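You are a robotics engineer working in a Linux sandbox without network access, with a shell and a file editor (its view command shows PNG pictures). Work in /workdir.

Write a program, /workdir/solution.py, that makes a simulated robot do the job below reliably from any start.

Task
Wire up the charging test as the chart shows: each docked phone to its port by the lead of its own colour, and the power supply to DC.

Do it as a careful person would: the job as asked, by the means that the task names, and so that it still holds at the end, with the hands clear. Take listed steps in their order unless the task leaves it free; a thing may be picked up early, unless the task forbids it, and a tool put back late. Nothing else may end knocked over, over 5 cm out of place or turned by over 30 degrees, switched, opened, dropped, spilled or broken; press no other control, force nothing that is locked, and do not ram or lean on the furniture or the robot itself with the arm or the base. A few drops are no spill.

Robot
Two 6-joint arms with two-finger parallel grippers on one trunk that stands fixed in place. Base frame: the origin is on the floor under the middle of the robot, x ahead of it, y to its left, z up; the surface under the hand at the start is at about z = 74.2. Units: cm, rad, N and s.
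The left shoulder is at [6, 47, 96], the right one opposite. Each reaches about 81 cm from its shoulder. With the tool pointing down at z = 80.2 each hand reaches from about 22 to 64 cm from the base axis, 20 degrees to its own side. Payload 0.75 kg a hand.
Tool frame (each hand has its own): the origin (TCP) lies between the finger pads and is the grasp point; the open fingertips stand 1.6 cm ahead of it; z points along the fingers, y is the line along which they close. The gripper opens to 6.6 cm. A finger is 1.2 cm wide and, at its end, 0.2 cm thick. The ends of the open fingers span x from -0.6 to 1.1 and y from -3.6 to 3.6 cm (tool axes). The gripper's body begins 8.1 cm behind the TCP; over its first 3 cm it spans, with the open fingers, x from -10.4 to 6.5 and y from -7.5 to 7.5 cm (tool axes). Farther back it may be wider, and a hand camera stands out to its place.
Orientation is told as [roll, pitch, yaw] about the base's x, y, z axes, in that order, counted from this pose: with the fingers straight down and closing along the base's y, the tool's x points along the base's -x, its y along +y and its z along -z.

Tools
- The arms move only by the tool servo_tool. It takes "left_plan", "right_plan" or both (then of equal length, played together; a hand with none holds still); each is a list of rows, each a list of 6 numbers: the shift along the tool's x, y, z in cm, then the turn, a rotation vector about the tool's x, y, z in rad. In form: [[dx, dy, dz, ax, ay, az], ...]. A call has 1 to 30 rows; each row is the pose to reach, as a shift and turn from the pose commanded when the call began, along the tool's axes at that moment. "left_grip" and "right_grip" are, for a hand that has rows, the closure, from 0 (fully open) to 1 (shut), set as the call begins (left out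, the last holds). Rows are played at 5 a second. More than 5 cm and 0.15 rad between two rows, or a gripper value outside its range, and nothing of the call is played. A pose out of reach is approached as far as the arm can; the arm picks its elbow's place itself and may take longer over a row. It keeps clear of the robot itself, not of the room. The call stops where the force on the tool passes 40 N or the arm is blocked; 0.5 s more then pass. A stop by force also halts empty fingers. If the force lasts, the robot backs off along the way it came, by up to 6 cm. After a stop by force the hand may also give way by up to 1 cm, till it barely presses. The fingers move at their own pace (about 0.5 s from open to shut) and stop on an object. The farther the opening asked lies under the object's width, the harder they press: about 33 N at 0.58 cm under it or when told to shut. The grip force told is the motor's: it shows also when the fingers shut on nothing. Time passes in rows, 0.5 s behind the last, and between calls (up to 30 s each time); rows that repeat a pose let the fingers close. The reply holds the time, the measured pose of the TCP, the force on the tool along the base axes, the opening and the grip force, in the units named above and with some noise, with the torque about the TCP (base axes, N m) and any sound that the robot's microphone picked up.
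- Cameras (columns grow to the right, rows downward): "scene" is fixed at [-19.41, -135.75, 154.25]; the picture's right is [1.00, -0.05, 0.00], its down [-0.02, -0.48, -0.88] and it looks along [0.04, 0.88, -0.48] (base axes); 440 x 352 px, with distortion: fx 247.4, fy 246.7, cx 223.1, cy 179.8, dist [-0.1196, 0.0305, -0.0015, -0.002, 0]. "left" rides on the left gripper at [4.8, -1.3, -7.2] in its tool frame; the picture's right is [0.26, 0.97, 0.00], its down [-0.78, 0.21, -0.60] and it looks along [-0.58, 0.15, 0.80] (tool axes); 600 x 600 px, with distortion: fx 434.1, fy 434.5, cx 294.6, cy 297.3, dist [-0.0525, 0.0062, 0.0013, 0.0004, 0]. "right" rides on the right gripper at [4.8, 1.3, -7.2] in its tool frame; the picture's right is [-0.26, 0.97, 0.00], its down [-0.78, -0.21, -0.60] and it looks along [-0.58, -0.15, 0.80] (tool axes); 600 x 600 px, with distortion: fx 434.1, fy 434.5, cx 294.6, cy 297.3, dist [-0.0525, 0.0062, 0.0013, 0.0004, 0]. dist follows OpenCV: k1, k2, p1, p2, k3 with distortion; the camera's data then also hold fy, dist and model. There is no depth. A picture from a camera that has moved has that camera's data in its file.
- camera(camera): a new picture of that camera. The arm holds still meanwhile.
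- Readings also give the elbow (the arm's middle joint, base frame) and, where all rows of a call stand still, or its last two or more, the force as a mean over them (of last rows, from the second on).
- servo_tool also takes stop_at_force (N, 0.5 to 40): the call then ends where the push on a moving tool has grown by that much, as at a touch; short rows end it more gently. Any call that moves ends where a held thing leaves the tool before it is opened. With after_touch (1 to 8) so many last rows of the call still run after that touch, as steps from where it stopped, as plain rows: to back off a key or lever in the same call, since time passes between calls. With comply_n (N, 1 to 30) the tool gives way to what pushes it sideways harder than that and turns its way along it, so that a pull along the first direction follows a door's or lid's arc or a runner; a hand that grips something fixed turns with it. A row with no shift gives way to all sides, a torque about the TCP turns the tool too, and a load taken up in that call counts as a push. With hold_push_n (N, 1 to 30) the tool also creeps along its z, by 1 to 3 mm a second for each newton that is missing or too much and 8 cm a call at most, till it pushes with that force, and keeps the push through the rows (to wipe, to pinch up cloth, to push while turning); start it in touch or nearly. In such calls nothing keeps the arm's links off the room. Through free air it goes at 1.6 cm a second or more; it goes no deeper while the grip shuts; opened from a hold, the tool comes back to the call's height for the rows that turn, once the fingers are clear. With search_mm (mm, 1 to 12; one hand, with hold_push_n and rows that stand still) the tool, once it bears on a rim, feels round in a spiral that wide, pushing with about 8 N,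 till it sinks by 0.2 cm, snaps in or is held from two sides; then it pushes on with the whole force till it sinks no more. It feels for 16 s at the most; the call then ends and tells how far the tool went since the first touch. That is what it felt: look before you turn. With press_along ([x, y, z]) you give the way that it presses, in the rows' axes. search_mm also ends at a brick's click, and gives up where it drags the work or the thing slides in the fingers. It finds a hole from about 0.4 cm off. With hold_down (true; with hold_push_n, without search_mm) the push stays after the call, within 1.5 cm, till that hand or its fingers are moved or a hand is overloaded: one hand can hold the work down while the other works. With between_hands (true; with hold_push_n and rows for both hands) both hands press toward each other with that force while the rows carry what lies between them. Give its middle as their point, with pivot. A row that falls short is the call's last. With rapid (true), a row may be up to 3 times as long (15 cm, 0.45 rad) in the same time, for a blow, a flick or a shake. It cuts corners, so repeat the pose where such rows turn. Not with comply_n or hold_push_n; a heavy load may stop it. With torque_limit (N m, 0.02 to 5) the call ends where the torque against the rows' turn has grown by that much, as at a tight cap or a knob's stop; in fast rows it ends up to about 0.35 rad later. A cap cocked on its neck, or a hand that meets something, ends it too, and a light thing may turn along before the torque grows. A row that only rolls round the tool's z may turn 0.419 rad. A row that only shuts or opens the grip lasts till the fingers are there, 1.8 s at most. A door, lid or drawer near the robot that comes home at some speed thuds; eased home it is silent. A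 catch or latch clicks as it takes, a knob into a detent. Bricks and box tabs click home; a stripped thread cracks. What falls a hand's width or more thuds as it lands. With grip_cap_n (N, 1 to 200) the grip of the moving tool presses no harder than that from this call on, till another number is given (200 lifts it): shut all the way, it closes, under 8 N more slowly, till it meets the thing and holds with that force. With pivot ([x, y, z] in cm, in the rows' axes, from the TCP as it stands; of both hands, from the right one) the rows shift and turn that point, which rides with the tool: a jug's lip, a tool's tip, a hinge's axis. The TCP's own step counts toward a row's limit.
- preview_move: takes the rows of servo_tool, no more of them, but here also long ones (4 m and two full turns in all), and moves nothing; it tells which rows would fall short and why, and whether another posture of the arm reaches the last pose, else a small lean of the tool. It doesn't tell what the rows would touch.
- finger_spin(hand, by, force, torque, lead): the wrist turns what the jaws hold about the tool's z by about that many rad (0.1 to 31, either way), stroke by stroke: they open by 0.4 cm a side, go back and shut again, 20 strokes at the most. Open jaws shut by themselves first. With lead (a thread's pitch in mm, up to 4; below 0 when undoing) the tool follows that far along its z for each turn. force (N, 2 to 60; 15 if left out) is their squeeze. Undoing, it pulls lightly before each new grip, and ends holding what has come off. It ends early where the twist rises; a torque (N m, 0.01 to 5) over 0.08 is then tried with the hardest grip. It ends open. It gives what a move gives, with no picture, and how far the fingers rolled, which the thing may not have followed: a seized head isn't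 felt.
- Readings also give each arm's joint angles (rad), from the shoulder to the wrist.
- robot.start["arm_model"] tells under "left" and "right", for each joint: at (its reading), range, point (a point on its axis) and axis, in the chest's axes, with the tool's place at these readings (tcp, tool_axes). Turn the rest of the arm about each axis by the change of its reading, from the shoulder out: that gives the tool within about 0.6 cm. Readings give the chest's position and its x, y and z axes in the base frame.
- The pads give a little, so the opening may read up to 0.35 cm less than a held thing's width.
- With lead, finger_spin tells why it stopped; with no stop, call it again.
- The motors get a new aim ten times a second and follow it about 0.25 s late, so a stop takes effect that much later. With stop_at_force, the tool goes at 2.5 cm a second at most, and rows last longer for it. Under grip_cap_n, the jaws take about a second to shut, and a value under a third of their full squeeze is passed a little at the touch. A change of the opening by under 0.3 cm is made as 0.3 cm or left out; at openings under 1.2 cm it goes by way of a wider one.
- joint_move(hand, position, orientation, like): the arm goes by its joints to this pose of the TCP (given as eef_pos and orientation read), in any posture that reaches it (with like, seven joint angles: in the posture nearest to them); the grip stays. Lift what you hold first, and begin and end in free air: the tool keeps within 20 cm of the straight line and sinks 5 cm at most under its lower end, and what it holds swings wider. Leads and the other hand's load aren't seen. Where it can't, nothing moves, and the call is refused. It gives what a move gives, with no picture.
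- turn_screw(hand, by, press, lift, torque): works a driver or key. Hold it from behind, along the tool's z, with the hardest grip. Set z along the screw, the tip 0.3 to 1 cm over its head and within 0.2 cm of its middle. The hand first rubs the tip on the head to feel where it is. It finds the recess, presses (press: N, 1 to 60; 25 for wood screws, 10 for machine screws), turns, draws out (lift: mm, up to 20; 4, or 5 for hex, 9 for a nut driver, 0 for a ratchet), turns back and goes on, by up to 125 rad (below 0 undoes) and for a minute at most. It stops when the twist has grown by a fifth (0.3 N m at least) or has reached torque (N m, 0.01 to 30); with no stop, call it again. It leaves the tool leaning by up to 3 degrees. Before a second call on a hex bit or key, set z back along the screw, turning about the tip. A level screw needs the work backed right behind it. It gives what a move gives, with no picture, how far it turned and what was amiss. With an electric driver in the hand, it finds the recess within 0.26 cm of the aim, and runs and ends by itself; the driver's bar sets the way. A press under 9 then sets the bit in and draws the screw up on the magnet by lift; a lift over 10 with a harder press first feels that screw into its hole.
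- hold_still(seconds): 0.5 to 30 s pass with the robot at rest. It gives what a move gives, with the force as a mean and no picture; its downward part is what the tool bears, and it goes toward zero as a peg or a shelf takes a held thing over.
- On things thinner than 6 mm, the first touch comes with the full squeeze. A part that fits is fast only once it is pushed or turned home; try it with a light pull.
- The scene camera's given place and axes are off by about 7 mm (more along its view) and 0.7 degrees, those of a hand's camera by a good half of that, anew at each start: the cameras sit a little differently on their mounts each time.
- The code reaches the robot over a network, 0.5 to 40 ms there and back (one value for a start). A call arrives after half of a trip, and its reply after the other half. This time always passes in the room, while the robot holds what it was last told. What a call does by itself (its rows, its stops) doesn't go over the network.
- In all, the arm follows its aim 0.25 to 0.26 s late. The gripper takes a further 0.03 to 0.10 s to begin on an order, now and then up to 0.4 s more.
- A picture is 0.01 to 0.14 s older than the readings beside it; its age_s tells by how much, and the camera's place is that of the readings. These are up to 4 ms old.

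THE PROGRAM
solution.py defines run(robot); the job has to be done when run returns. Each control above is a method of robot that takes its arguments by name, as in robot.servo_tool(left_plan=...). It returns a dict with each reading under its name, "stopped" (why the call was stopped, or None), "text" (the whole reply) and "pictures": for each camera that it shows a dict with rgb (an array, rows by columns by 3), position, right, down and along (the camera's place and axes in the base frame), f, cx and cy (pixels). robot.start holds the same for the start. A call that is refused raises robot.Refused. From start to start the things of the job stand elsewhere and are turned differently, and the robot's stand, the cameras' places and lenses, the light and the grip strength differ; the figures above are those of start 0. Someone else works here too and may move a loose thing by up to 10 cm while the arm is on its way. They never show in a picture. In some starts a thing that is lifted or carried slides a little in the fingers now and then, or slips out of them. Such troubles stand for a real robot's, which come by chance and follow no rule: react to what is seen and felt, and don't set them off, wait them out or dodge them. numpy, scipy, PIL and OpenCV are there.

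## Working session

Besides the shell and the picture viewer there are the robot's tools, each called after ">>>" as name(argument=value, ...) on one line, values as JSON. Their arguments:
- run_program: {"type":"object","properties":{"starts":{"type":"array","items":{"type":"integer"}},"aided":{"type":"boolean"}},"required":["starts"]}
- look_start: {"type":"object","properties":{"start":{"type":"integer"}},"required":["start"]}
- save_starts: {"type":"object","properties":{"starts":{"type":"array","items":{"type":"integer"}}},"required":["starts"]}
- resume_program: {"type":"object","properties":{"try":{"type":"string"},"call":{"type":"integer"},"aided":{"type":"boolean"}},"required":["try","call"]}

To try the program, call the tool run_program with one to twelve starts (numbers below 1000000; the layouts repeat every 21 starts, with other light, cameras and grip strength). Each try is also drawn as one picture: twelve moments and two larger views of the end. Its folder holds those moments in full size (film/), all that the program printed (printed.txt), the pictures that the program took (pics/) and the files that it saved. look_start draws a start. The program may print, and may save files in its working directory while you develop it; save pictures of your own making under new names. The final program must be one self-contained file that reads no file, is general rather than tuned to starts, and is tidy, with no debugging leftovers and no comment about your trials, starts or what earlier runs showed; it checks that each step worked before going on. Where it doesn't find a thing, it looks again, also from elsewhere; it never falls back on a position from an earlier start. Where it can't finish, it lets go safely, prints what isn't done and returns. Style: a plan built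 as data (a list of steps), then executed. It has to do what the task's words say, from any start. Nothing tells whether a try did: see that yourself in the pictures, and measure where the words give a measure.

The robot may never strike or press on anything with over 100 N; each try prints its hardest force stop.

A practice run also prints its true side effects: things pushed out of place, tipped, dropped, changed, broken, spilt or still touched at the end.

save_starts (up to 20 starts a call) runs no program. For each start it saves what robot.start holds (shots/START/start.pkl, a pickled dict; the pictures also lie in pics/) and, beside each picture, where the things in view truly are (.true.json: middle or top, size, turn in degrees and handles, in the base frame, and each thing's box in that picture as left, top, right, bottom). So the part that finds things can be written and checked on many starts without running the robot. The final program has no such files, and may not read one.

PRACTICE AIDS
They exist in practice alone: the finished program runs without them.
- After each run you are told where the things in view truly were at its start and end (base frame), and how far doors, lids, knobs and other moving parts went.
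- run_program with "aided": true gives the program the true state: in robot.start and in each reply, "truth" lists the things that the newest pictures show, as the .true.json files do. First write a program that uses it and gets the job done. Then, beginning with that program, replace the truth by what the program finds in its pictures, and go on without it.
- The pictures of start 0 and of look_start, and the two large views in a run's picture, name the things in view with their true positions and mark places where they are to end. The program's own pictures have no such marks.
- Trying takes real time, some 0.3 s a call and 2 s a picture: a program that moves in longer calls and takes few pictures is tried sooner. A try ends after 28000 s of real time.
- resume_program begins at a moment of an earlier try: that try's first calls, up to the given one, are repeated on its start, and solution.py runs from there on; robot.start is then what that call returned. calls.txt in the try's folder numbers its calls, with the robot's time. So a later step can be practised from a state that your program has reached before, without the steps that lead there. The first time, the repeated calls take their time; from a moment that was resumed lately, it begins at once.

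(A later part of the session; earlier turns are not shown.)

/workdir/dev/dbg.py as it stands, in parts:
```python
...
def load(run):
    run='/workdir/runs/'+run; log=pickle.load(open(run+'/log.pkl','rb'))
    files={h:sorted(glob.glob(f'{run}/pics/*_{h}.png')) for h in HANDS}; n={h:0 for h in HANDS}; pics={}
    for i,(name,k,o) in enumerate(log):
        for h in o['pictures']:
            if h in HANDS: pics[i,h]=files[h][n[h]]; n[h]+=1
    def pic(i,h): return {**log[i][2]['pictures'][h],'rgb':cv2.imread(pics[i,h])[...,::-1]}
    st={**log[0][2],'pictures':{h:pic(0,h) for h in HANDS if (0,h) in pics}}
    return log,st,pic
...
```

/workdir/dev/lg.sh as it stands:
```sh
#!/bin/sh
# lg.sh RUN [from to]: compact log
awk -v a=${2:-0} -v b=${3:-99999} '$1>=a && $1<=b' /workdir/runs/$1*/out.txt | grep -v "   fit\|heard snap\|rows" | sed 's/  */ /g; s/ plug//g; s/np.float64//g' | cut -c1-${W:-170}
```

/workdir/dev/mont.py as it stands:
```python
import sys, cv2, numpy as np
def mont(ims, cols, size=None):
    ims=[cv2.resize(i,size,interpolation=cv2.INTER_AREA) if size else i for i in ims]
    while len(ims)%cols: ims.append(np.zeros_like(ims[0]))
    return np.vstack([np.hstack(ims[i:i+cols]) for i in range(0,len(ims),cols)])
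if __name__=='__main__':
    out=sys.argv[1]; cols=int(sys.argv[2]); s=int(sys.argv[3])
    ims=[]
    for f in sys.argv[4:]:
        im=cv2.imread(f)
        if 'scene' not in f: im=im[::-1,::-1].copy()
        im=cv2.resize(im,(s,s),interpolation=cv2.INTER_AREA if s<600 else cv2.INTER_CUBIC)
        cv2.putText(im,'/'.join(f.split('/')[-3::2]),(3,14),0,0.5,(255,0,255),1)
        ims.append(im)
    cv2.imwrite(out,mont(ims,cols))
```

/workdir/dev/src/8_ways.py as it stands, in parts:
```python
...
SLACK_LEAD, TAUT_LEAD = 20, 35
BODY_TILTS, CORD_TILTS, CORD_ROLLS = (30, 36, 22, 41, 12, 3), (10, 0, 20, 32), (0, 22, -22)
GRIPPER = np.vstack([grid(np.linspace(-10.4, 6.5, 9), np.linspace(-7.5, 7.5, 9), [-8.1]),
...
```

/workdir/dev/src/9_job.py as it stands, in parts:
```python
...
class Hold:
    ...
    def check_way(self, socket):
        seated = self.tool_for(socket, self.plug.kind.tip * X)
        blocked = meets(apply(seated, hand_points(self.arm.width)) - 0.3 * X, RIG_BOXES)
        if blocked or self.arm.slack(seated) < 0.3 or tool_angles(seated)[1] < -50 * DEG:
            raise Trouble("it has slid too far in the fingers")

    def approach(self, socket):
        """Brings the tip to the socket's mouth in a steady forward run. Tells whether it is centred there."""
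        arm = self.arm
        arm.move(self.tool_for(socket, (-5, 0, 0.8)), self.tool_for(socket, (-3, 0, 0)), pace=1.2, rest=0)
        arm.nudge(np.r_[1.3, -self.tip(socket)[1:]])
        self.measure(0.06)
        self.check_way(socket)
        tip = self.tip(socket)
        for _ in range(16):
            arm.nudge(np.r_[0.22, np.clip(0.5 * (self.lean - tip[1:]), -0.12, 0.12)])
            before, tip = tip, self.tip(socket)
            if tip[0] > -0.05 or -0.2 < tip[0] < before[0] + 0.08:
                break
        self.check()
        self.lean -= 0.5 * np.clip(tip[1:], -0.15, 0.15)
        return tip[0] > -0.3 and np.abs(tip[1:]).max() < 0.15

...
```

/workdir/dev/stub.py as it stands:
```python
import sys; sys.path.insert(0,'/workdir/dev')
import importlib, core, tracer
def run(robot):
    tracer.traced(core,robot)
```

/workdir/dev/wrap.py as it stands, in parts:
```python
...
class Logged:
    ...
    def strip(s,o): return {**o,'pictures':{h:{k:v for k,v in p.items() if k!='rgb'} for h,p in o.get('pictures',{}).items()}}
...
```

```bash
cd /workdir/dev; sed -i 's/(30, 36, 22, 41, 12, 3)/(30, 36, 22, 41, 12, 3, 47)/' src/8_ways.py; sed -i 's/< -50 \* DEG/< -54 * DEG/' src/9_job.py; sh build.sh; python3 t16.py | grep "^12\|^19"; cp stub.py ../solution.py
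cat > sm.sh <<'E'
#!/bin/sh
# sm.sh RUN: one line per step
for d in /workdir/runs/$1*; do echo "## $(basename $d) $(tail -1 $d/out.txt | awk '{print $1}') calls"; python3 - $d/out.txt <<'P'
import sys,re
line='';last={}
for l in open(sys.argv[1]):
    w=l.split()
    if len(w)<2: continue
    if w[1]=='==':
        if line: print(line)
        line=f'{w[0]} {w[3][:3]}.{w[4][:4]}:'
    elif w[1]=='pick':
        n=[float(x) for x in re.findall(r'-?\d+\.?\d*',l[l.index('spot'):])]
        line+=f" [{w[2][0]}{w[4]}{' cord%.0f'%n[0] if n[0]<-1 else '' if n[0]==.6 else ' s%.1f'%n[0]}{' g' if n[2]==.35 else ''}{' drag%.0f'%n[3] if n[3] else ''} {n[4]:.0f},{n[5]:.0f},{n[9]:.0f}]"
    elif w[1]=='lower': n=[float(x) for x in re.findall(r'-?\d+\.?\d*',l[l.index('['):])]; line+=f'>{n[0]:.0f},{n[1]:.0f},{n[5]:.0f}'
    elif w[1]=='approach' and w[2]=='False': line+=' a!'+''.join(w[3:8]).split(']')[0][1:] if 0 else ' a!'
    elif w[1]=='push': line+=' P'+w[-1].split(':')[0] if w[2]=='True' else ' pFAIL'
    elif w[1]=='STOP': line+=f' STOP@{w[0]}'
    elif w[1]=='heard' and w[2]!='snap': line+=f" <{' '.join(w[2:])}@{w[0]}>"
    elif w[1]=='ABANDON': line+=' ABANDON'
    elif w[1]=='!!': line+=f" !!{w[0]}:{l.split(': ')[-1].strip() if ': ' in l else l[7:].strip()}"
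    elif w[1] in('seat','SEAT?'):
        n=[float(x) for x in re.findall(r'-?\d+\.?\d*',l[l.index('['):])]
        if n[3]>.5:
            d=(n[0]**2+n[1]**2+n[2]**2)**.5; last[w[2][:3]+w[3][0]+(str(len(last)>8 and 0) if 0 else '')]=d
            if d>.22: line+=f' ?{w[2][:3]}.{w[3][0]}{d:.2f}@{w[0]}'
    elif 'Traceback' in l: line+=' TRACEBACK'
print(line); print('final',*[f'{k}{v:.2f}' for k,v in last.items()])
P
done
E
sh sm.sh 021_start2
```

```text
12 0.4s rs(r 21 c1.0) rw bw bs gw yw(l 8 c0.3) ys(l 12 c0.5) gs DC ly
19 0.3s bs rs(r 21 c1.0) yw rw bw ys gw(l 21 c0.9) gs DCNONE ly
## 021_start2 780 calls
18 blu.slim: [l30 -10,-2,-7]>-14,-15,-53 [r30 -14,-15,-55] P15 ?blu.s0.53@70
72 yel.wide: [l30 -9,10,20] P17
110 red.slim: [l30 -6,2,-24] P15
145 red.wide: [l30 -9,-6,-55] P15
180 blu.wide: [r30 -12,-12,46]>-12,2,68 [l22 -12,2,85] P19-1
235 yel.slim: [l10 cord-2 drag7 -12,19,9]>-22,23,38 [l30 -21,25,57]>-21,-10,-69 [r22 -21,-8,-69] pFAIL pFAIL ABANDON>-10,-14,1 !!332:it has slid too far in the fingers [r30 s0.9 -10,-14,-33] pFAIL pFAIL pFAIL ABANDON>-10,-14,7 !!423:it does not lie in the fingers as it should [r30 s-0.2 -9,-14,-16] pFAIL pFAIL pFAIL pFAIL ABANDON>-11,-15,4 !!534:it does not go in [r30 s-0.2 -9,-14,-18] pFAIL P15
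593 gre.slim: [l30 -19,32,33] P19
632 gre.wide: [l30 -14,24,72] P19-3
676 bla.roun: [r30 -8,-24,-11]>-19,6,75 [l41 -19,6,86] P19-5
730 bla.roun: [r30 -10,-32,-65] P17
final blus0.13 yelw0.09 reds0.13 redw0.08 bluw0.11 yels0.02 gres0.02 grew0.01 blar0.09
```

>>> run_program(starts=[1,2,6,12])

```text
start 1: the program ran to its end; ended at 506 s after 431 calls; force stops 0; side effects: none; picture: runs/023_start1/film.png
truly, at the start (base frame, cm): red lead middle [34.9, 4.8, 74.6]; red slim plug middle [46.0, 9.0, 74.6], turned -92.0 degrees; red wide plug middle [45.9, 0.0, 74.7], turned -92.0 degrees; green lead middle [29.1, 25.4, 74.0]; green slim plug middle [40.5, 28.7, 74.6], turned -96.0 degrees; green wide plug middle [39.6, 19.7, 74.7], turned -96.0 degrees; yellow lead middle [37.1, 17.2, 74.4]; yellow slim plug middle [47.7, 22.6, 74.6], turned -85.0 degrees; yellow wide plug middle [48.5, 13.7, 74.6], turned -85.0 degrees; blue lead middle [35.1, -2.5, 74.4]; blue slim plug middle [46.6, -5.1, 74.6], turned -125.0 degrees; blue wide plug middle [41.5, -12.6, 74.6], turned -125.0 degrees; black lead middle [26.8, -19.1, 74.4]; black round plug middle [38.7, -20.8, 74.7], turned -120.0 degrees; black round plug middle [34.2, -28.6, 74.7], turned -120.0 degrees; docked phone middle [58.8, -11.5, 77.6], turned -97.0 degrees
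truly, at the end (base frame, cm): red lead middle [44.2, 17.6, 75.7]; red wide plug middle [53.2, 7.4, 77.4], turned -97.0 degrees; green lead middle [42.9, 10.8, 75.8]; green slim plug middle [54.5, 18.3, 77.6], turned -97.0 degrees; green wide plug middle [52.2, 0.5, 77.4], turned -98.0 degrees; yellow lead middle [45.8, 3.4, 76.6]; yellow slim plug middle [50.8, -10.4, 77.6], turned -100.0 degrees; yellow wide plug middle [53.5, 10.9, 77.4], turned -96.0 degrees; blue lead middle [44.4, -6.9, 76.3]; blue wide plug middle [52.7, 3.9, 77.4], turned -97.0 degrees; black lead middle [41.2, -14.5, 76.1]; black round plug middle [51.8, -3.0, 77.4], turned -95.0 degrees; freshly glued phone middle [40.7, -57.0, 76.1], turned -97.0 degrees; short parts rest middle [50.1, 54.2, 74.8], turned -97.0 degrees; phone battery middle [53.2, 51.2, 75.7], turned -97.0 degrees; lilac back glass middle [50.6, -58.3, 75.7], turned -97.0 degrees

start 2: the program ran to its end; ended at 1021 s after 792 calls; force stops 1, the hardest at 40 N; side effects: none; picture: runs/023_start2/film.png
truly, at the start (base frame, cm): red lead middle [37.0, 9.4, 74.5]; red slim plug middle [48.8, 10.7, 74.6], turned -106.0 degrees; red wide plug middle [46.5, 2.1, 74.6], turned -106.0 degrees; green lead middle [26.2, 27.8, 74.1]; green slim plug middle [31.5, 38.5, 74.6], turned -49.0 degrees; green wide plug middle [37.5, 31.8, 74.6], turned -49.0 degrees; yellow lead middle [32.7, 17.5, 74.5]; yellow slim plug middle [40.5, 26.7, 74.6], turned -63.0 degrees; yellow wide plug middle [44.5, 18.6, 74.7], turned -61.0 degrees; blue lead middle [34.2, 1.3, 74.5]; blue slim plug middle [45.2, 6.0, 74.6], turned -89.0 degrees; blue wide plug middle [45.4, -3.0, 74.6], turned -90.0 degrees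; black lead middle [39.2, -19.3, 74.4]; black round plug middle [50.6, -15.4, 74.7], turned -93.0 degrees; docked phone middle [64.0, -3.9, 77.6], turned -82.0 degrees; docked phone middle [65.4, -12.8, 77.6], turned -82.0 degrees
truly, at the end (base frame, cm): red lead middle [46.5, 17.0, 76.8]; red wide plug middle [53.5, 12.8, 77.4], turned -81.0 degrees; green lead middle [48.2, 9.8, 77.1]; green wide plug middle [54.4, 5.8, 77.4], turned -82.0 degrees; yellow lead middle [47.1, 1.1, 76.2]; yellow slim plug middle [56.1, -5.1, 77.6], turned 100.0 degrees; yellow wide plug middle [52.9, 16.2, 77.4], turned -79.0 degrees; blue lead middle [47.8, -5.0, 77.0]; blue wide plug middle [53.9, 9.2, 77.4], turned -77.0 degrees; black lead middle [48.1, -11.2, 75.5]; black round plug middle [55.0, 2.4, 77.4], turned -81.0 degrees; short parts rest middle [37.7, 56.9, 74.8], turned -82.0 degrees; docked phone middle [58.4, 33.7, 77.6], turned -81.0 degrees; freshly glued phone middle [59.1, -52.6, 76.1], turned -82.0 degrees; docked phone middle [59.8, 24.8, 77.6], turned -82.0 degrees; end stop middle [60.1, -63.1, 75.0], turned -82.0 degrees
178 blue wide plug into port 3: it did not lie flat
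194 blue wide plug into port 3: it did not lie flat
225 blue wide plug into port 3: it is nowhere to be seen
564 black round plug into port DC: the right arm was stopped on its way
581 black round plug into port DC: it does not lie in the fingers as it should
616 black round plug into port DC: it does not lie in the fingers as it should
636 black round plug into port DC: it does not lie in the fingers as it should

start 6: the program ran to its end; ended at 1367 s after 1127 calls; force stops 2, the hardest at 71 N; side effects: none; picture: runs/023_start6/film.png
truly, at the start (base frame, cm): red lead middle [38.5, -18.8, 74.4]; red slim plug middle [50.0, -15.6, 74.6], turned -95.0 degrees; red wide plug middle [49.0, -24.5, 74.6], turned -97.0 degrees; green lead middle [29.5, 17.1, 73.8]; green slim plug middle [41.2, 15.7, 74.6], turned -119.0 degrees; green wide plug middle [37.0, 7.8, 74.6], turned -119.0 degrees; yellow lead middle [37.6, 0.3, 74.4]; yellow slim plug middle [48.1, 5.8, 74.6], turned -84.0 degrees; yellow wide plug middle [49.1, -3.1, 74.6], turned -84.0 degrees; blue lead middle [28.7, -14.1, 74.1]; blue slim plug middle [40.6, -12.5, 74.6], turned -105.0 degrees; blue wide plug middle [38.1, -21.4, 74.7], turned -105.0 degrees; black lead middle [29.9, -43.4, 74.4]; black round plug middle [39.2, -35.8, 74.7], turned -73.0 degrees; black round plug middle [41.9, -44.3, 74.7], turned -73.0 degrees; docked phone middle [59.8, -35.1, 77.6], turned -95.0 degrees
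truly, at the end (base frame, cm): red lead middle [45.6, 0.6, 76.1]; red slim plug middle [56.1, 12.4, 77.6], turned -94.0 degrees; green lead middle [44.0, -4.6, 75.7]; green slim plug middle [55.2, 3.5, 77.6], turned -96.0 degrees; blue lead middle [44.2, -21.0, 77.0]; black lead middle [29.7, -43.7, 74.4]; short parts rest middle [49.4, 39.1, 74.8], turned -95.0 degrees; end stop middle [42.8, -82.8, 75.0], turned -95.0 degrees; stripped phone frame middle [56.9, 61.0, 76.6], turned -95.0 degrees; press base middle [45.6, -97.1, 77.2], turned -95.0 degrees; freshly glued phone middle [44.3, -72.4, 76.1], turned -95.0 degrees
390 black round plug into port DC: the fingers did not close on it
397 black round plug into port DC: the right arm was stopped on its way
408 black round plug into port DC: the fingers did not close on it
419 black round plug into port DC: the fingers did not close on it
427 black round plug into the supply: the right arm was stopped on its way
438 black round plug into the supply: the fingers did not close on it
449 black round plug into the supply: the fingers did not close on it
460 black round plug into the supply: the fingers did not close on it
537 blue slim plug into the blue phone: it is nowhere to be seen
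570 yellow wide plug into port 1: it is nowhere to be seen
601 blue wide plug into port 3: it is nowhere to be seen
632 red wide plug into port 2: it is nowhere to be seen
661 green wide plug into port 4: it is nowhere to be seen
687 yellow slim plug into the yellow phone: it is nowhere to be seen
729 black round plug into port DC: it is nowhere to be seen
771 black round plug into the supply: it is nowhere to be seen
847 blue slim plug into the blue phone: it is nowhere to be seen
880 yellow wide plug into port 1: it is nowhere to be seen
911 blue wide plug into port 3: it is nowhere to be seen
942 red wide plug into port 2: it is nowhere to be seen
971 green wide plug into port 4: it is nowhere to be seen
997 yellow slim plug into the yellow phone: it is nowhere to be seen
1044 black round plug into port DC: it is nowhere to be seen
1074 black round plug into the supply: it is nowhere to be seen
1127 Not done: blue slim plug into the blue phone
1127 Not done: yellow wide plug into port 1
1127 Not done: blue wide plug into port 3
1127 Not done: red wide plug into port 2
1127 Not done: green wide plug into port 4
1127 Not done: yellow slim plug into the yellow phone
1127 Not done: black round plug into port DC
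1127 Not done: black round plug into the supply

start 12: the program ran to its end; ended at 1087 s after 842 calls; force stops 0; side effects: none; picture: runs/023_start12/film.png
truly, at the start (base frame, cm): red lead middle [38.9, -15.5, 74.4]; red slim plug middle [49.5, -10.0, 74.6], turned -84.0 degrees; red wide plug middle [50.4, -18.9, 74.6], turned -84.0 degrees; green lead middle [30.7, 6.5, 73.5]; green slim plug middle [39.9, 13.9, 74.6], turned -73.0 degrees; green wide plug middle [42.5, 5.3, 74.6], turned -73.0 degrees; yellow lead middle [38.0, 7.2, 74.4]; yellow slim plug middle [50.5, 5.6, 74.6], turned -127.0 degrees; yellow wide plug middle [45.2, -1.7, 74.6], turned -127.0 degrees; blue lead middle [35.9, -27.3, 74.4]; blue slim plug middle [46.8, -22.7, 74.6], turned -88.0 degrees; blue wide plug middle [47.1, -31.6, 74.6], turned -101.0 degrees; black lead middle [34.0, -39.7, 74.4]; black round plug middle [45.6, -36.3, 74.7], turned -103.0 degrees; black round plug middle [44.3, -45.3, 74.7], turned -96.0 degrees; docked phone middle [59.6, -39.0, 77.6], turned -99.0 degrees
truly, at the end (base frame, cm): red lead middle [47.8, -1.8, 75.7]; red slim plug middle [59.3, 8.7, 77.6], turned -99.0 degrees; green lead middle [43.9, -3.9, 75.9]; green slim plug middle [57.8, -0.2, 77.6], turned -97.0 degrees; blue lead middle [46.7, -25.4, 76.3]; blue slim plug middle [51.7, -37.5, 77.6], turned -105.0 degrees; black lead middle [43.3, -32.7, 75.8]; black round plug middle [50.0, -47.5, 77.4], turned -99.0 degrees; short parts rest middle [54.8, 35.8, 74.8], turned -99.0 degrees; docked phone middle [59.7, -39.0, 77.6], turned -100.0 degrees; phone battery middle [57.8, 32.7, 75.7], turned -99.0 degrees; docked phone middle [61.2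, -30.1, 77.6], turned -99.0 degrees; freshly glued phone middle [41.4, -75.0, 76.1], turned -99.0 degrees; stripped phone frame middle [63.9, 57.1, 76.6], turned -99.0 degrees
286 green wide plug into port 4: it has slid too far in the fingers
315 green wide plug into port 4: it has slid too far in the fingers
330 green wide plug into port 4: it has slid too far in the fingers
345 green wide plug into port 4: it has slid too far in the fingers
357 green wide plug into port 4: the fingers did not close on it
446 green slim plug into the green phone: it does not lie in the fingers as it should
573 green wide plug into port 4: it is nowhere to be seen
619 green wide plug into port 4: it is nowhere to be seen
665 green wide plug into port 4: it is nowhere to be seen
781 green wide plug into port 4: it is nowhere to be seen
827 green wide plug into port 4: it is nowhere to be seen
842 Not done: green wide plug into port 4
```

```bash
cd /workdir/dev; sh sm.sh 023 | grep -v "nowhere to be seen$" | cut -c1-700
```

```text
## 023_start1 430 calls
18 red.slim: [l30 -8,4,6] P15
54 red.wide: [l30 g -8,-3,-58] P17
90 blu.wide: [l36 -10,-18,-27] P15
125 blu.slim: [r12 -6,-9,-40] P15
161 gre.wide: [l10 cord-2 drag7 -16,14,-0]>-22,11,-15 [l36 -19,10,-12] P15
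211 yel.slim: [l30 -12,18,8]>-12,-7,-57 [r3 -12,-7,-66] P17
264 yel.wide: [l30 -7,8,51] P15
299 gre.slim: [l30 -17,20,82] P15 ?gre.w0.23@340
343 bla.roun: [r30 -12,-26,-22] P15
379 bla.roun: [r30 -15,-34,-68] P21 ?gre.w0.23@425
final reds0.06 redw0.01 bluw0.02 blus0.06 grew0.23 yels0.04 yelw0.13 gres0.05 blar0.02
## 023_start12 842 calls
18 yel.wide: [l30 g -14,11,-27]>-20,5,-62 [r30 -20,5,-61] P15
70 red.slim: [r30 -8,3,15]>-18,23,75 [l30 -18,23,78] P15
122 red.wide: [r30 -6,-4,-47] P15
156 blu.wide: [r30 -7,-18,-1] P15
190 blu.slim: [r30 -9,-9,-38] P15
224 gre.wide: [r10 cord-5 drag3 -18,17,26]>-22,18,49 [r36 s-0.2 g -17,19,15] ABANDON>-20,18,15 !!286:it has slid too far in the fingers [r10 cord-5 -18,18,21]>-16,14,13 [r36 s0.2 -11,13,-5] ABANDON>-13,13,-5 !!315:it has slid too far in the fingers [r30 -12,13,-4] ABANDON>-14,13,-4 !!330:it has slid too far in the fingers [r30 -14,13,-5] ABANDON>-15,13,-5 !!345:it has slid too far in the fingers [l10 cord-2 drag7 -15,13,-2] !!357:the fingers did not close on it
357 yel.slim: [l30 g -10,19,4]>-18,-1,-69 [r30 -19,-2,-93] P19
412 gre.slim: [l30 -21,25,79]>-17,32,73 [l47 -17,31,87] ABANDON>-17,29,87 !!446:it does not lie in the fingers as it should [l41 s-0.2 -17,30,86] P23-3 ?red.s0.50@488 ?red.s0.35@490 ?red.s0.32@492
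503 red.slim: [l30 drag3 -1,23,9] <pop@512> P15
665 bla.roun: [r36 drag4 -8,-23,-3] P15
700 bla.roun: [r22 -7,-32,-41] P15
795 gre.wide: !!827:it is nowhere to be seen !!842:green wide plug into port 4
final yelw0.13 reds0.11 redw0.20 bluw0.16 blus0.16 yels0.09 gres0.10 blar0.11
## 023_start2 791 calls
18 blu.slim: [l30 -10,-2,-7]>-14,-15,-53 [r30 -14,-15,-54] P15 ?blu.s0.52@70
72 red.slim: [l30 -6,2,-24] P15
108 red.wide: [l30 -10,-5,-61] P19
225 yel.slim: [l10 cord-4 drag9 -12,19,14]>-25,21,33 [l30 -21,23,39]>-19,-12,-62 [r30 -20,-12,-62] P15
292 yel.wide: [l30 -9,13,4] P15
329 gre.slim: [l30 -19,32,33] P19
367 gre.wide: [l30 -14,24,73] P17
415 blu.wide: [r20 cord-5 drag10 -11,0,88]>-11,-13,63 [r30 -8,-9,47]>-14,3,75 [l22 -14,3,84] P17 ?gre.w0.80@523
528 bla.roun: [r30 -8,-24,-12]>-9,-28,-27 [r47 -9,-28,-27] ABANDON>-11,-27,-27 STOP@562 <pop@562> !!564:the right arm was stopped on its way [r41 s-0.2 -10,-19,-14] ABANDON>-13,-18,-14 !!581:it does not lie in the fingers as it should [r10 cord-2 -11,-19,-16]>-15,-21,-27 [r47 -13,-22,-31] ABANDON>-15,-21,-31 !!616:it does not lie in the fingers as it should [r41 s-0.2 -13,-21,-32] ABANDON>-15,-20,-32 !!636:it does not lie in the fingers as it should [r10 cord-2 drag7 -14,-20,-28]>-23,-18,-35 [l41 -21,-20,-37] P19-4
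689 bla.roun: [r30 -10,-32,-55] P19
742 yel.slim: [r30 g -10,-17,-8] P12 ?blu.s0.23@789
final blus0.23 reds0.08 redw0.02 yels0.08 yelw0.15 gres0.02 grew0.16 bluw0.16 blar0.06
## 023_start6 1127 calls
21 blu.slim: [r10 cord-2 -14,-3,-10]>-17,1,7 [r30 -14,1,4] P17
72 yel.wide: [r30 -7,7,11] P12
105 red.slim: [r30 -5,-5,1]>-12,20,73 [l22 -12,20,80] P15
158 blu.wide: [r30 g -9,-4,78] P15
197 red.wide: [r30 g -7,-11,-83] P17
232 gre.wide: [l30 -20,17,-24]>-19,1,-57 [r30 -19,1,-56] P15
284 yel.slim: [l30 -9,16,10]>-16,-4,-67 [r30 -16,-3,-91] P15
336 gre.slim: [l30 -16,23,74] P15 ?yel.w0.25@377
379 bla.roun: [r36 g -14,-26,22] !!390:the fingers did not close on it [r0 cord-3 -14,-26,22] STOP@395 !!397:the right arm was stopped on its way [r36 s-0.2 g -14,-26,21] !!408:the fingers did not close on it [r36 s0.9 g -14,-26,21] !!419:the fingers did not close on it
419 bla.roun: [r10 cord-2 -10,-35,21] STOP@425 !!427:the right arm was stopped on its way [r36 s0.2 g -10,-35,22] !!438:the fingers did not close on it [r36 s-0.2 g -10,-35,19] !!449:the fingers did not close on it [r36 s0.9 g -10,-36,18] !!460:the fingers did not close on it
1044 bla.roun: !!1074:it is nowhere to be seen !!1127:blue slim plug into the blue phone !!1127:yellow wide plug into port 1 !!1127:blue wide plug into port 3 !!1127:red wide plug into port 2 !!1127:green wide plug into port 4 !!1127:yellow slim plug into the yellow phone !!1127:black round plug into port DC !!1127:black round plug into the supply
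final blus0.04 yelw0.25 reds0.04 bluw0.13 redw0.14 grew0.02 yels0.02 gres0.05
```

```bash
cd /workdir/dev; W=200 sh lg.sh 023_start6 380 470 | cut -c1-200;  RAW=1 python3 show.py 023_start6 4 400 378-400 410 421 423 425 462-470
```

```text
 381 seen black round -13.8 -26.2 22 (0.85) black round -10.4 -34.5 22 (0.79) black round 1.2 -28.7 174 (0.36)
 381 pick right tilt 36 spot [0.6 0. ] gap 0.35 drag 0.0 [-13.77 -26.21 0.49 -1.11 0.19 21.83]
 390 !! black round into port DC: the fingers did not close on it
 392 seen black round -13.8 -26.2 22 (0.68) black round -28.2 -13.4 90 (0.32)
 394 pick right tilt 0 spot [-2.9 -0.15] gap 0.45 drag 0.0 [-13.78 -26.17 0.53 0.98 1.1 21.88]
 395 STOP stopped in row 6 (right hand): the force on the tool passed its limit at 71 N (the readings are from
 397 !! black round into port DC: the right arm was stopped on its way
 399 seen black round -13.7 -26.2 21 (0.85) black round -0.5 -15.5 -89 (0.36)
 399 pick right tilt 36 spot [-0.2 -0. ] gap 0.35 drag 0.0 [-13.75 -26.21 0.5 -2.72 1.22 21.36]
 408 !! black round into port DC: the fingers did not close on it
 410 seen black round -13.8 -26.2 21 (0.83) black round -0.6 -14.5 90 (0.31)
 410 pick right tilt 36 spot [0.9 0. ] gap 0.35 drag 0.0 [-13.75 -26.21 0.5 -3.06 1.02 21.44]
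 419 !! black round into port DC: the fingers did not close on it
 419 == STEP black round into the supply
 421 seen black round -13.8 -26.1 24 (0.83) black round -10.4 -34.5 21 (0.74) black round 1.3 -28.6 -169 (0.43) black round -0.4 -15.2 -93 (0.35)
 423 pick right tilt 10 spot [-2.41 0. ] gap 0.45 drag 0.0 [-10.36 -34.53 0.59 -5.38 1.98 20.79]
 425 STOP stopped in row 3 (right hand): the force on the tool passed its limit at 67 N (the readings are from
 427 !! black round into the supply: the right arm was stopped on its way
 429 seen black round -13.8 -26.2 23 (0.81) black round -10.3 -34.5 22 (0.78) black round 1.7 -38.4 173 (0.35) black round 3.8 -40.3 179 (0.31)
 429 pick right tilt 36 spot [0.2 0. ] gap 0.35 drag 0.0 [-10.33 -34.53 0.49 -2.21 0.68 21.58]
 438 !! black round into the supply: the fingers did not close on it
 440 seen black round -13.8 -26.2 23 (0.84) black round -10.2 -35.3 19 (0.78) black round 1.9 -38.3 178 (0.36)
 440 pick right tilt 36 spot [-0.2 -0. ] gap 0.35 drag 0.0 [-10.16 -35.31 0.5 -2.13 0.65 19.21]
 449 !! black round into the supply: the fingers did not close on it
 451 seen black round -13.8 -26.2 23 (0.81) black round -10.0 -35.9 18 (0.78) black round 1.7 -38.3 177 (0.44) black round 3.9 -40.3 179 (0.37)
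 451 pick right tilt 36 spot [0.9 0. ] gap 0.35 drag 0.0 [-10.04 -35.91 0.5 -2.02 0.57 17.55]
 460 !! black round into the supply: the fingers did not close on it
 463 seat red slim [ 0.04 -0.01 0. ] 0.76
 463 seat green slim [-0.01 0.06 0. ] 0.75
 463 SEAT? yellow wide [-0.5 0. 0. ] 0.0
 466 SEAT? yellow wide [-0.5 -0. -0. ] 0.0
 468 SEAT? yellow wide [-0.5 -0. 0. ] 0.0
 470 SEAT? yellow wide [-0.5 -0. 0. ] 0.0
 470 SEAT? red wide [-0.5 -0. 0. ] 0.0
[379, 381, 383, 385, 392, 394, 399, 410, 421, 423, 463, 466, 468, 470]
```

View /workdir/dev/z.png

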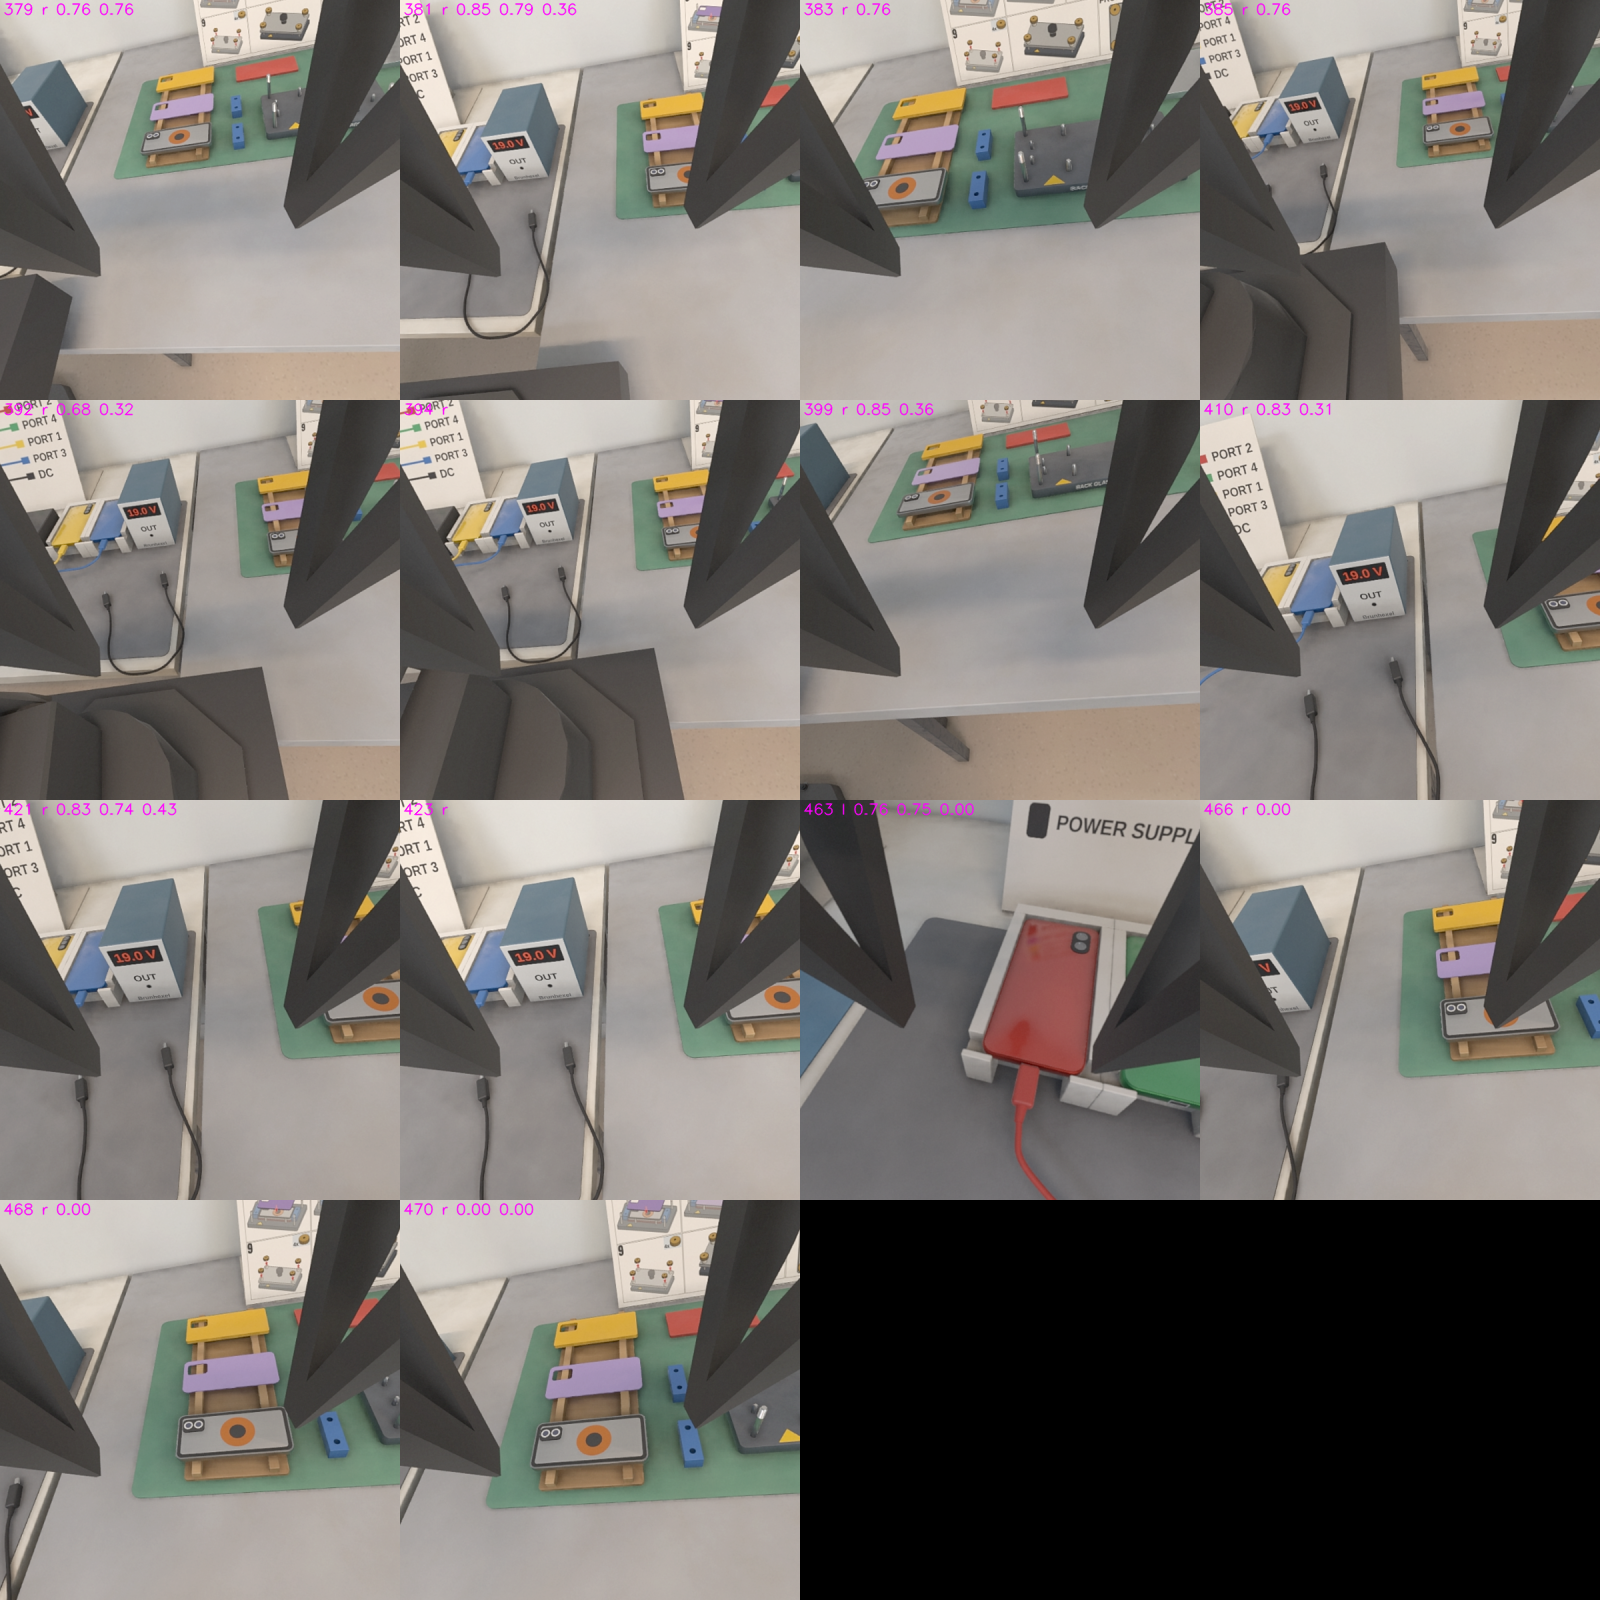

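```bash
cd /workdir/dev; python3 - <<'E'
from dbg import *
log,st,pic=load('023_start6')
for i in range(380,392):
    n,k,o=log[i]
    if n=='servo_tool': print(i,len(k.get('right_plan',[])),k.get('right_grip'),o.get('right_eef_pos'),o.get('right_orientation'),o.get('right_ft_force'),o.get('right_width'),o.get('right_joint angles'),o.get('right_elbow'))
for i in (395,425): print(log[i][2]['text'][:900])
E
```

```text
380 6 0.0 [36.98, -36.65, 88.54] [0.014, -0.005, -0.11] [3.6, 2.0, 0.1] 6.58 [0.316, 0.061, 0.0, 2.115, 0.014, 0.955, 0.417] [13.39, -44.6, 125.59]
382 10 0.7242424242424242 [38.29, -35.96, 85.23] [0.025, -0.574, 0.213] [0.8, 0.7, 1.6] 1.87 [0.363, -0.017, 0.0, 2.52, -0.703, 0.087, 0.826] [11.09, -45.1, 126.12]
384 3 None [38.3, -35.96, 84.29] [0.038, -0.57, 0.209] [-0.4, 0.1, 0.4] 1.87 [0.353, 0.017, 0.0, 2.527, -0.958, 0.045, 1.077] [12.11, -44.79, 125.92]
386 17 None [19.5, -28.77, 80.54] [0.67, 0.138, 0.295] [-0.9, -0.8, 0.6] 1.87 [0.349, 0.173, 0.0, 2.651, -2.035, -0.775, 2.25] [16.37, -43.22, 124.48]
387 4 None [19.38, -28.73, 79.23] [0.677, 0.154, 0.304] [-1.9, -0.8, 2.5] 1.87 [0.347, 0.244, 0.0, 2.642, -1.991, -0.764, 2.182] [18.3, -42.51, 123.72]
388 4 1.0 [19.43, -28.77, 79.23] [0.674, 0.157, 0.3] [-0.9, -1.2, 2.6] 0.0 [0.347, 0.244, 0.0, 2.639, -1.998, -0.763, 2.194] [18.3, -42.51, 123.72]
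389 4 0.8787878787878788 [19.45, -28.75, 79.23] [0.676, 0.155, 0.302] [-1.0, -0.5, 2.1] 0.8 [0.347, 0.244, 0.0, 2.639, -1.997, -0.764, 2.19] [18.3, -42.51, 123.72]
390 14 None [19.24, -28.82, 80.47] [0.672, 0.157, 0.299] [1.8, 1.2, -4.5] 0.8 [0.347, 0.18, 0.0, 2.648, -2.049, -0.787, 2.265] [16.5, -43.2, 124.5]
391 9 0.0 [28.52, -32.82, 81.4] [0.276, 0.07, 0.051] [-1.2, -0.7, 1.0] 6.6 [0.351, 0.093, 0.0, 2.447, -2.656, -0.644, 3.054] [14.21, -44.0, 125.31]
t: 491.9
left_eef_pos: [29.99, 40.8, 99.88]
left_orientation: [-0.079, -0.01, 0.009]
left_ft_force: [-1.5, 0.3, -0.8]
left_moment: [0.04, -0.01, 0.0]
left_width: 6.55
left_grasp_force: 0.2
left_joint angles: [0.192, -0.363, 0.0, 2.149, 0.077, 1.332, 0.183]
left_elbow: [0.99, 47.99, 126.2]
right_eef_pos: [28.09, -31.51, 76.11]
right_orientation: [0.29, -0.052, 0.408]
right_ft_force: [0.3, 0.4, 6.0]
right_moment: [-0.07, -0.05, -0.02]
right_width: 1.38
right_grasp_force: 0.1
right_joint angles: [0.398, 0.29, 0.0, 2.47, -2.403, -0.44, 2.44]
right_elbow: [19.09, -41.5, 123.12]
right joints allow a turn about the tool's z of: [0.524, -5.411]
chest position: [-0.02, 0.01, 96.01]
chest axes: [[1.0, 0.0, 0.0001], [0.0, 1.0, -0.0001], [-0.0001, 0.0001, 1.0]]
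stops so far: 1, the hardest at 71 N
stopped in row 6 (right hand): the force on the tool passed its limit at 71 N (the readings are from af
t: 535.2
left_eef_pos: [29.99, 40.8, 99.88]
left_orientation: [-0.079, -0.01, 0.009]
left_ft_force: [-1.0, -1.4, -0.2]
left_moment: [0.01, -0.04, -0.01]
left_width: 6.55
left_grasp_force: 0.0
left_joint angles: [0.192, -0.363, 0.0, 2.149, 0.077, 1.332, 0.183]
left_elbow: [0.99, 47.99, 126.2]
right_eef_pos: [35.82, -39.24, 76.19]
right_orientation: [0.189, -0.29, 0.546]
right_ft_force: [-0.8, 0.4, 5.4]
right_moment: [-0.07, -0.06, -0.05]
right_width: 1.36
right_grasp_force: 0.1
right_joint angles: [0.061, 0.323, 0.0, 2.412, -2.222, -0.38, 1.77]
right_elbow: [21.21, -46.1, 122.61]
right joints allow a turn about the tool's z of: [1.222, -4.712]
chest position: [-0.02, 0.01, 96.01]
chest axes: [[1.0, 0.0, 0.0001], [0.0, 1.0, -0.0001], [-0.0001, 0.0001, 1.0]]
stops so far: 2, the hardest at 71 N
stopped in row 3 (right hand): the force on the tool passed its limit at 67 N (the readings are f
```

```bash
cd /workdir/dev; sed -i "s|sorted(glob.glob(f'{run}/pics/\*_{h}.png'))|sorted(glob.glob(f'{run}/pics/*_{h}.png'),key=lambda f:int(f.split('/')[-1].split('_')[0]))|" dbg.py; awk '$1>=224 && $1<=357' ../runs/023_start12/out.txt | sed 's/  */ /g; s/ plug//g' | cut -c1-150 | grep -v "rows"; python3 show.py 023_start12 5 320 226-357
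```

```text
 224 seat blue slim [-0.03 0.01 0. ] 0.76
 224 == STEP green wide into port 4
 226 seen green wide -17.5 17.1 26 (0.73) green slim -21.4 25.2 28 (0.36)
 228 pick right tilt 10 spot [-5.33 -0.15] gap 0.45 drag 2.8 [-17.5 17.13 0.49 -0.92 0.57 26.07]
 235 gripped 0.23 [ 0.01 0.09 0.2 -0.74 0.4 0.07]
 235 lower [-22.14 18.21 1.79] [ 0. -10. 49.12] 0.23
 241 seen green slim -21.4 25.2 26 (0.93) green wide -17.1 18.6 20 (0.31)
 244 seen green slim -21.4 25.3 26 (0.94) green wide -17.1 18.6 20 (0.48)
 249 seen green wide -17.2 18.9 7 (0.45)
 272 seen green slim -21.4 25.3 26 (0.99) green wide -17.2 18.7 15 (0.58)
 272 pick right tilt 36 spot [-0.2 -0. ] gap 0.35 drag 0.0 [-17.16 18.69 0.51 2.75 2.46 15.13]
 275 fit green wide wide 0.38 moved [-0.11 -0.04 0.12 -1.72 -1.67 -0.57] 
 275 fit green wide wide 0.73 moved [-0.16 -0.08 -0.33 -3.13 18.4 -2.34] 
 277 fit green wide wide 0.7 moved [ 0.04 -0.09 0.03 -0.38 -1.61 -1.34] 
 281 gripped 1.58 [ 0.03 -0.29 0.05 -1.4 19.37 -0.12]
 282 fit green wide 0.54 moved [ 0.05 -0.02 -0.02 -0.96 -0.09 0.8 ] 
 282 fit green wide wide 0.55 moved [ 0.16 -0.03 -0.02 -1.37 -0.43 0.97] 
 282 ABANDON 1.58
 282 lower [-19.71 18. 1.89] [ -0. -36. 15.13] 1.58
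 286 !! green wide into port 4: it has slid too far in the fingers
 288 seen green slim -21.3 25.2 26 (0.75) green wide -18.3 17.9 21 (0.35)
 290 pick right tilt 10 spot [-4.81 0.3 ] gap 0.45 drag 0.0 [-18.34 17.91 0.47 1.33 1.65 21.15]
 296 gripped 0.13 [-0.07 0.01 0.28 1.3 1.62 -0.16]
 296 lower [-16.09 13.9 1.79] [ 0. -10. 12.63] 0.13
 302 seen green wide -11.0 13.1 -5 (0.44)
 302 pick right tilt 36 spot [0.2 0. ] gap 0.7 drag 0.0 [-10.95 13.13 0.52 0.16 0.24 -5.26]
 304 fit green wide wide 0.31 moved [-0.1 0.08 0.08 2.14 -0.59 4.73] 
 304 fit green wide wide 0.7 moved [-0.29 0.01 -0.37 -0.59 24.31 0.41] 
 306 fit green wide wide 0.7 moved [ 0.09 0. 0. -0.01 -0.8 0.46] 
 310 gripped 1.58 [-0.04 0.21 0.51 0.14 24.01 0.17]
 311 fit green wide 0.63 moved [ 0.17 -0.11 -0.02 0.42 0.6 -0.17] 
 311 ABANDON 1.58
 311 lower [-13.18 13.34 1.89] [ -0. -36. -5.26] 1.58
 315 !! green wide into port 4: it has slid too far in the fingers
 317 seen green wide -12.2 13.2 -4 (0.45)
 317 pick right tilt 30 spot [0.6 0. ] gap 0.7 drag 0.0 [-12.22 13.19 0.53 -4.15 0.07 -4.2 ]
 319 fit green wide wide 0.37 moved [-0.07 0.08 0.04 5.05 1.72 5.06] 
 319 fit green wide wide 0.72 moved [-0.27 0.04 -0.39 4.03 25.51 3.22] 
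 321 fit green wide wide 0.7 moved [ 0.07 0.02 -0. 0.28 -0.73 0.38] 
 325 gripped 1.58 [-0.07 0.13 0.41 0.16 25.41 0.02]
 326 fit green wide 0.65 moved [-0.02 -0.05 -0.03 0.15 -0.39 0.5 ] 
 326 ABANDON 1.58
 326 lower [-13.92 13.31 1.9 ] [ 0. -30. -4.2] 1.58
 330 !! green wide into port 4: it has slid too far in the fingers
 332 seen green wide -13.7 13.2 -5 (0.47)
 332 pick right tilt 30 spot [0.6 0. ] gap 0.7 drag 0.0 [-13.67 13.18 0.54 -3.76 -0.01 -4.95]
 334 fit green wide wide 0.38 moved [-0.09 0.06 0.07 4.91 0.98 4.75] 
 334 fit green wide wide 0.72 moved [-0.24 0.02 -0.41 4.13 24.82 2.83] 
 336 fit green wide wide 0.71 moved [ 0.1 0.02 -0.02 -0.41 -0.53 0.35] 
 340 gripped 1.58 [-0.13 0.2 0.47 0.16 25.01 0.22]
 341 fit green wide 0.66 moved [-0. -0.07 -0.02 0.23 -0.77 0.14] 
 341 ABANDON 1.58
 341 lower [-15.36 13.32 1.9 ] [ -0. -30. -4.95] 1.58
 345 !! green wide into port 4: it has slid too far in the fingers
 347 seen green wide -15.1 13.1 -2 (0.47)
 350 pick left tilt 10 spot [-2.34 0.12] gap 0.45 drag 7.1 [-15.07 13.11 0.49 0.22 0.55 -1.91]
 357 !! green wide into port 4: the fingers did not close on it
 357 == STEP yellow slim into the yellow phone
[226, 228, 241, 244, 246, 249, 251, 254, 256, 259, 261, 263, 265, 267, 269, 272, 275, 277, 282, 288, 290, 302, 304, 306, 311, 317, 319, 321, 326, 332, 334, 336, 341, 347, 350]
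```

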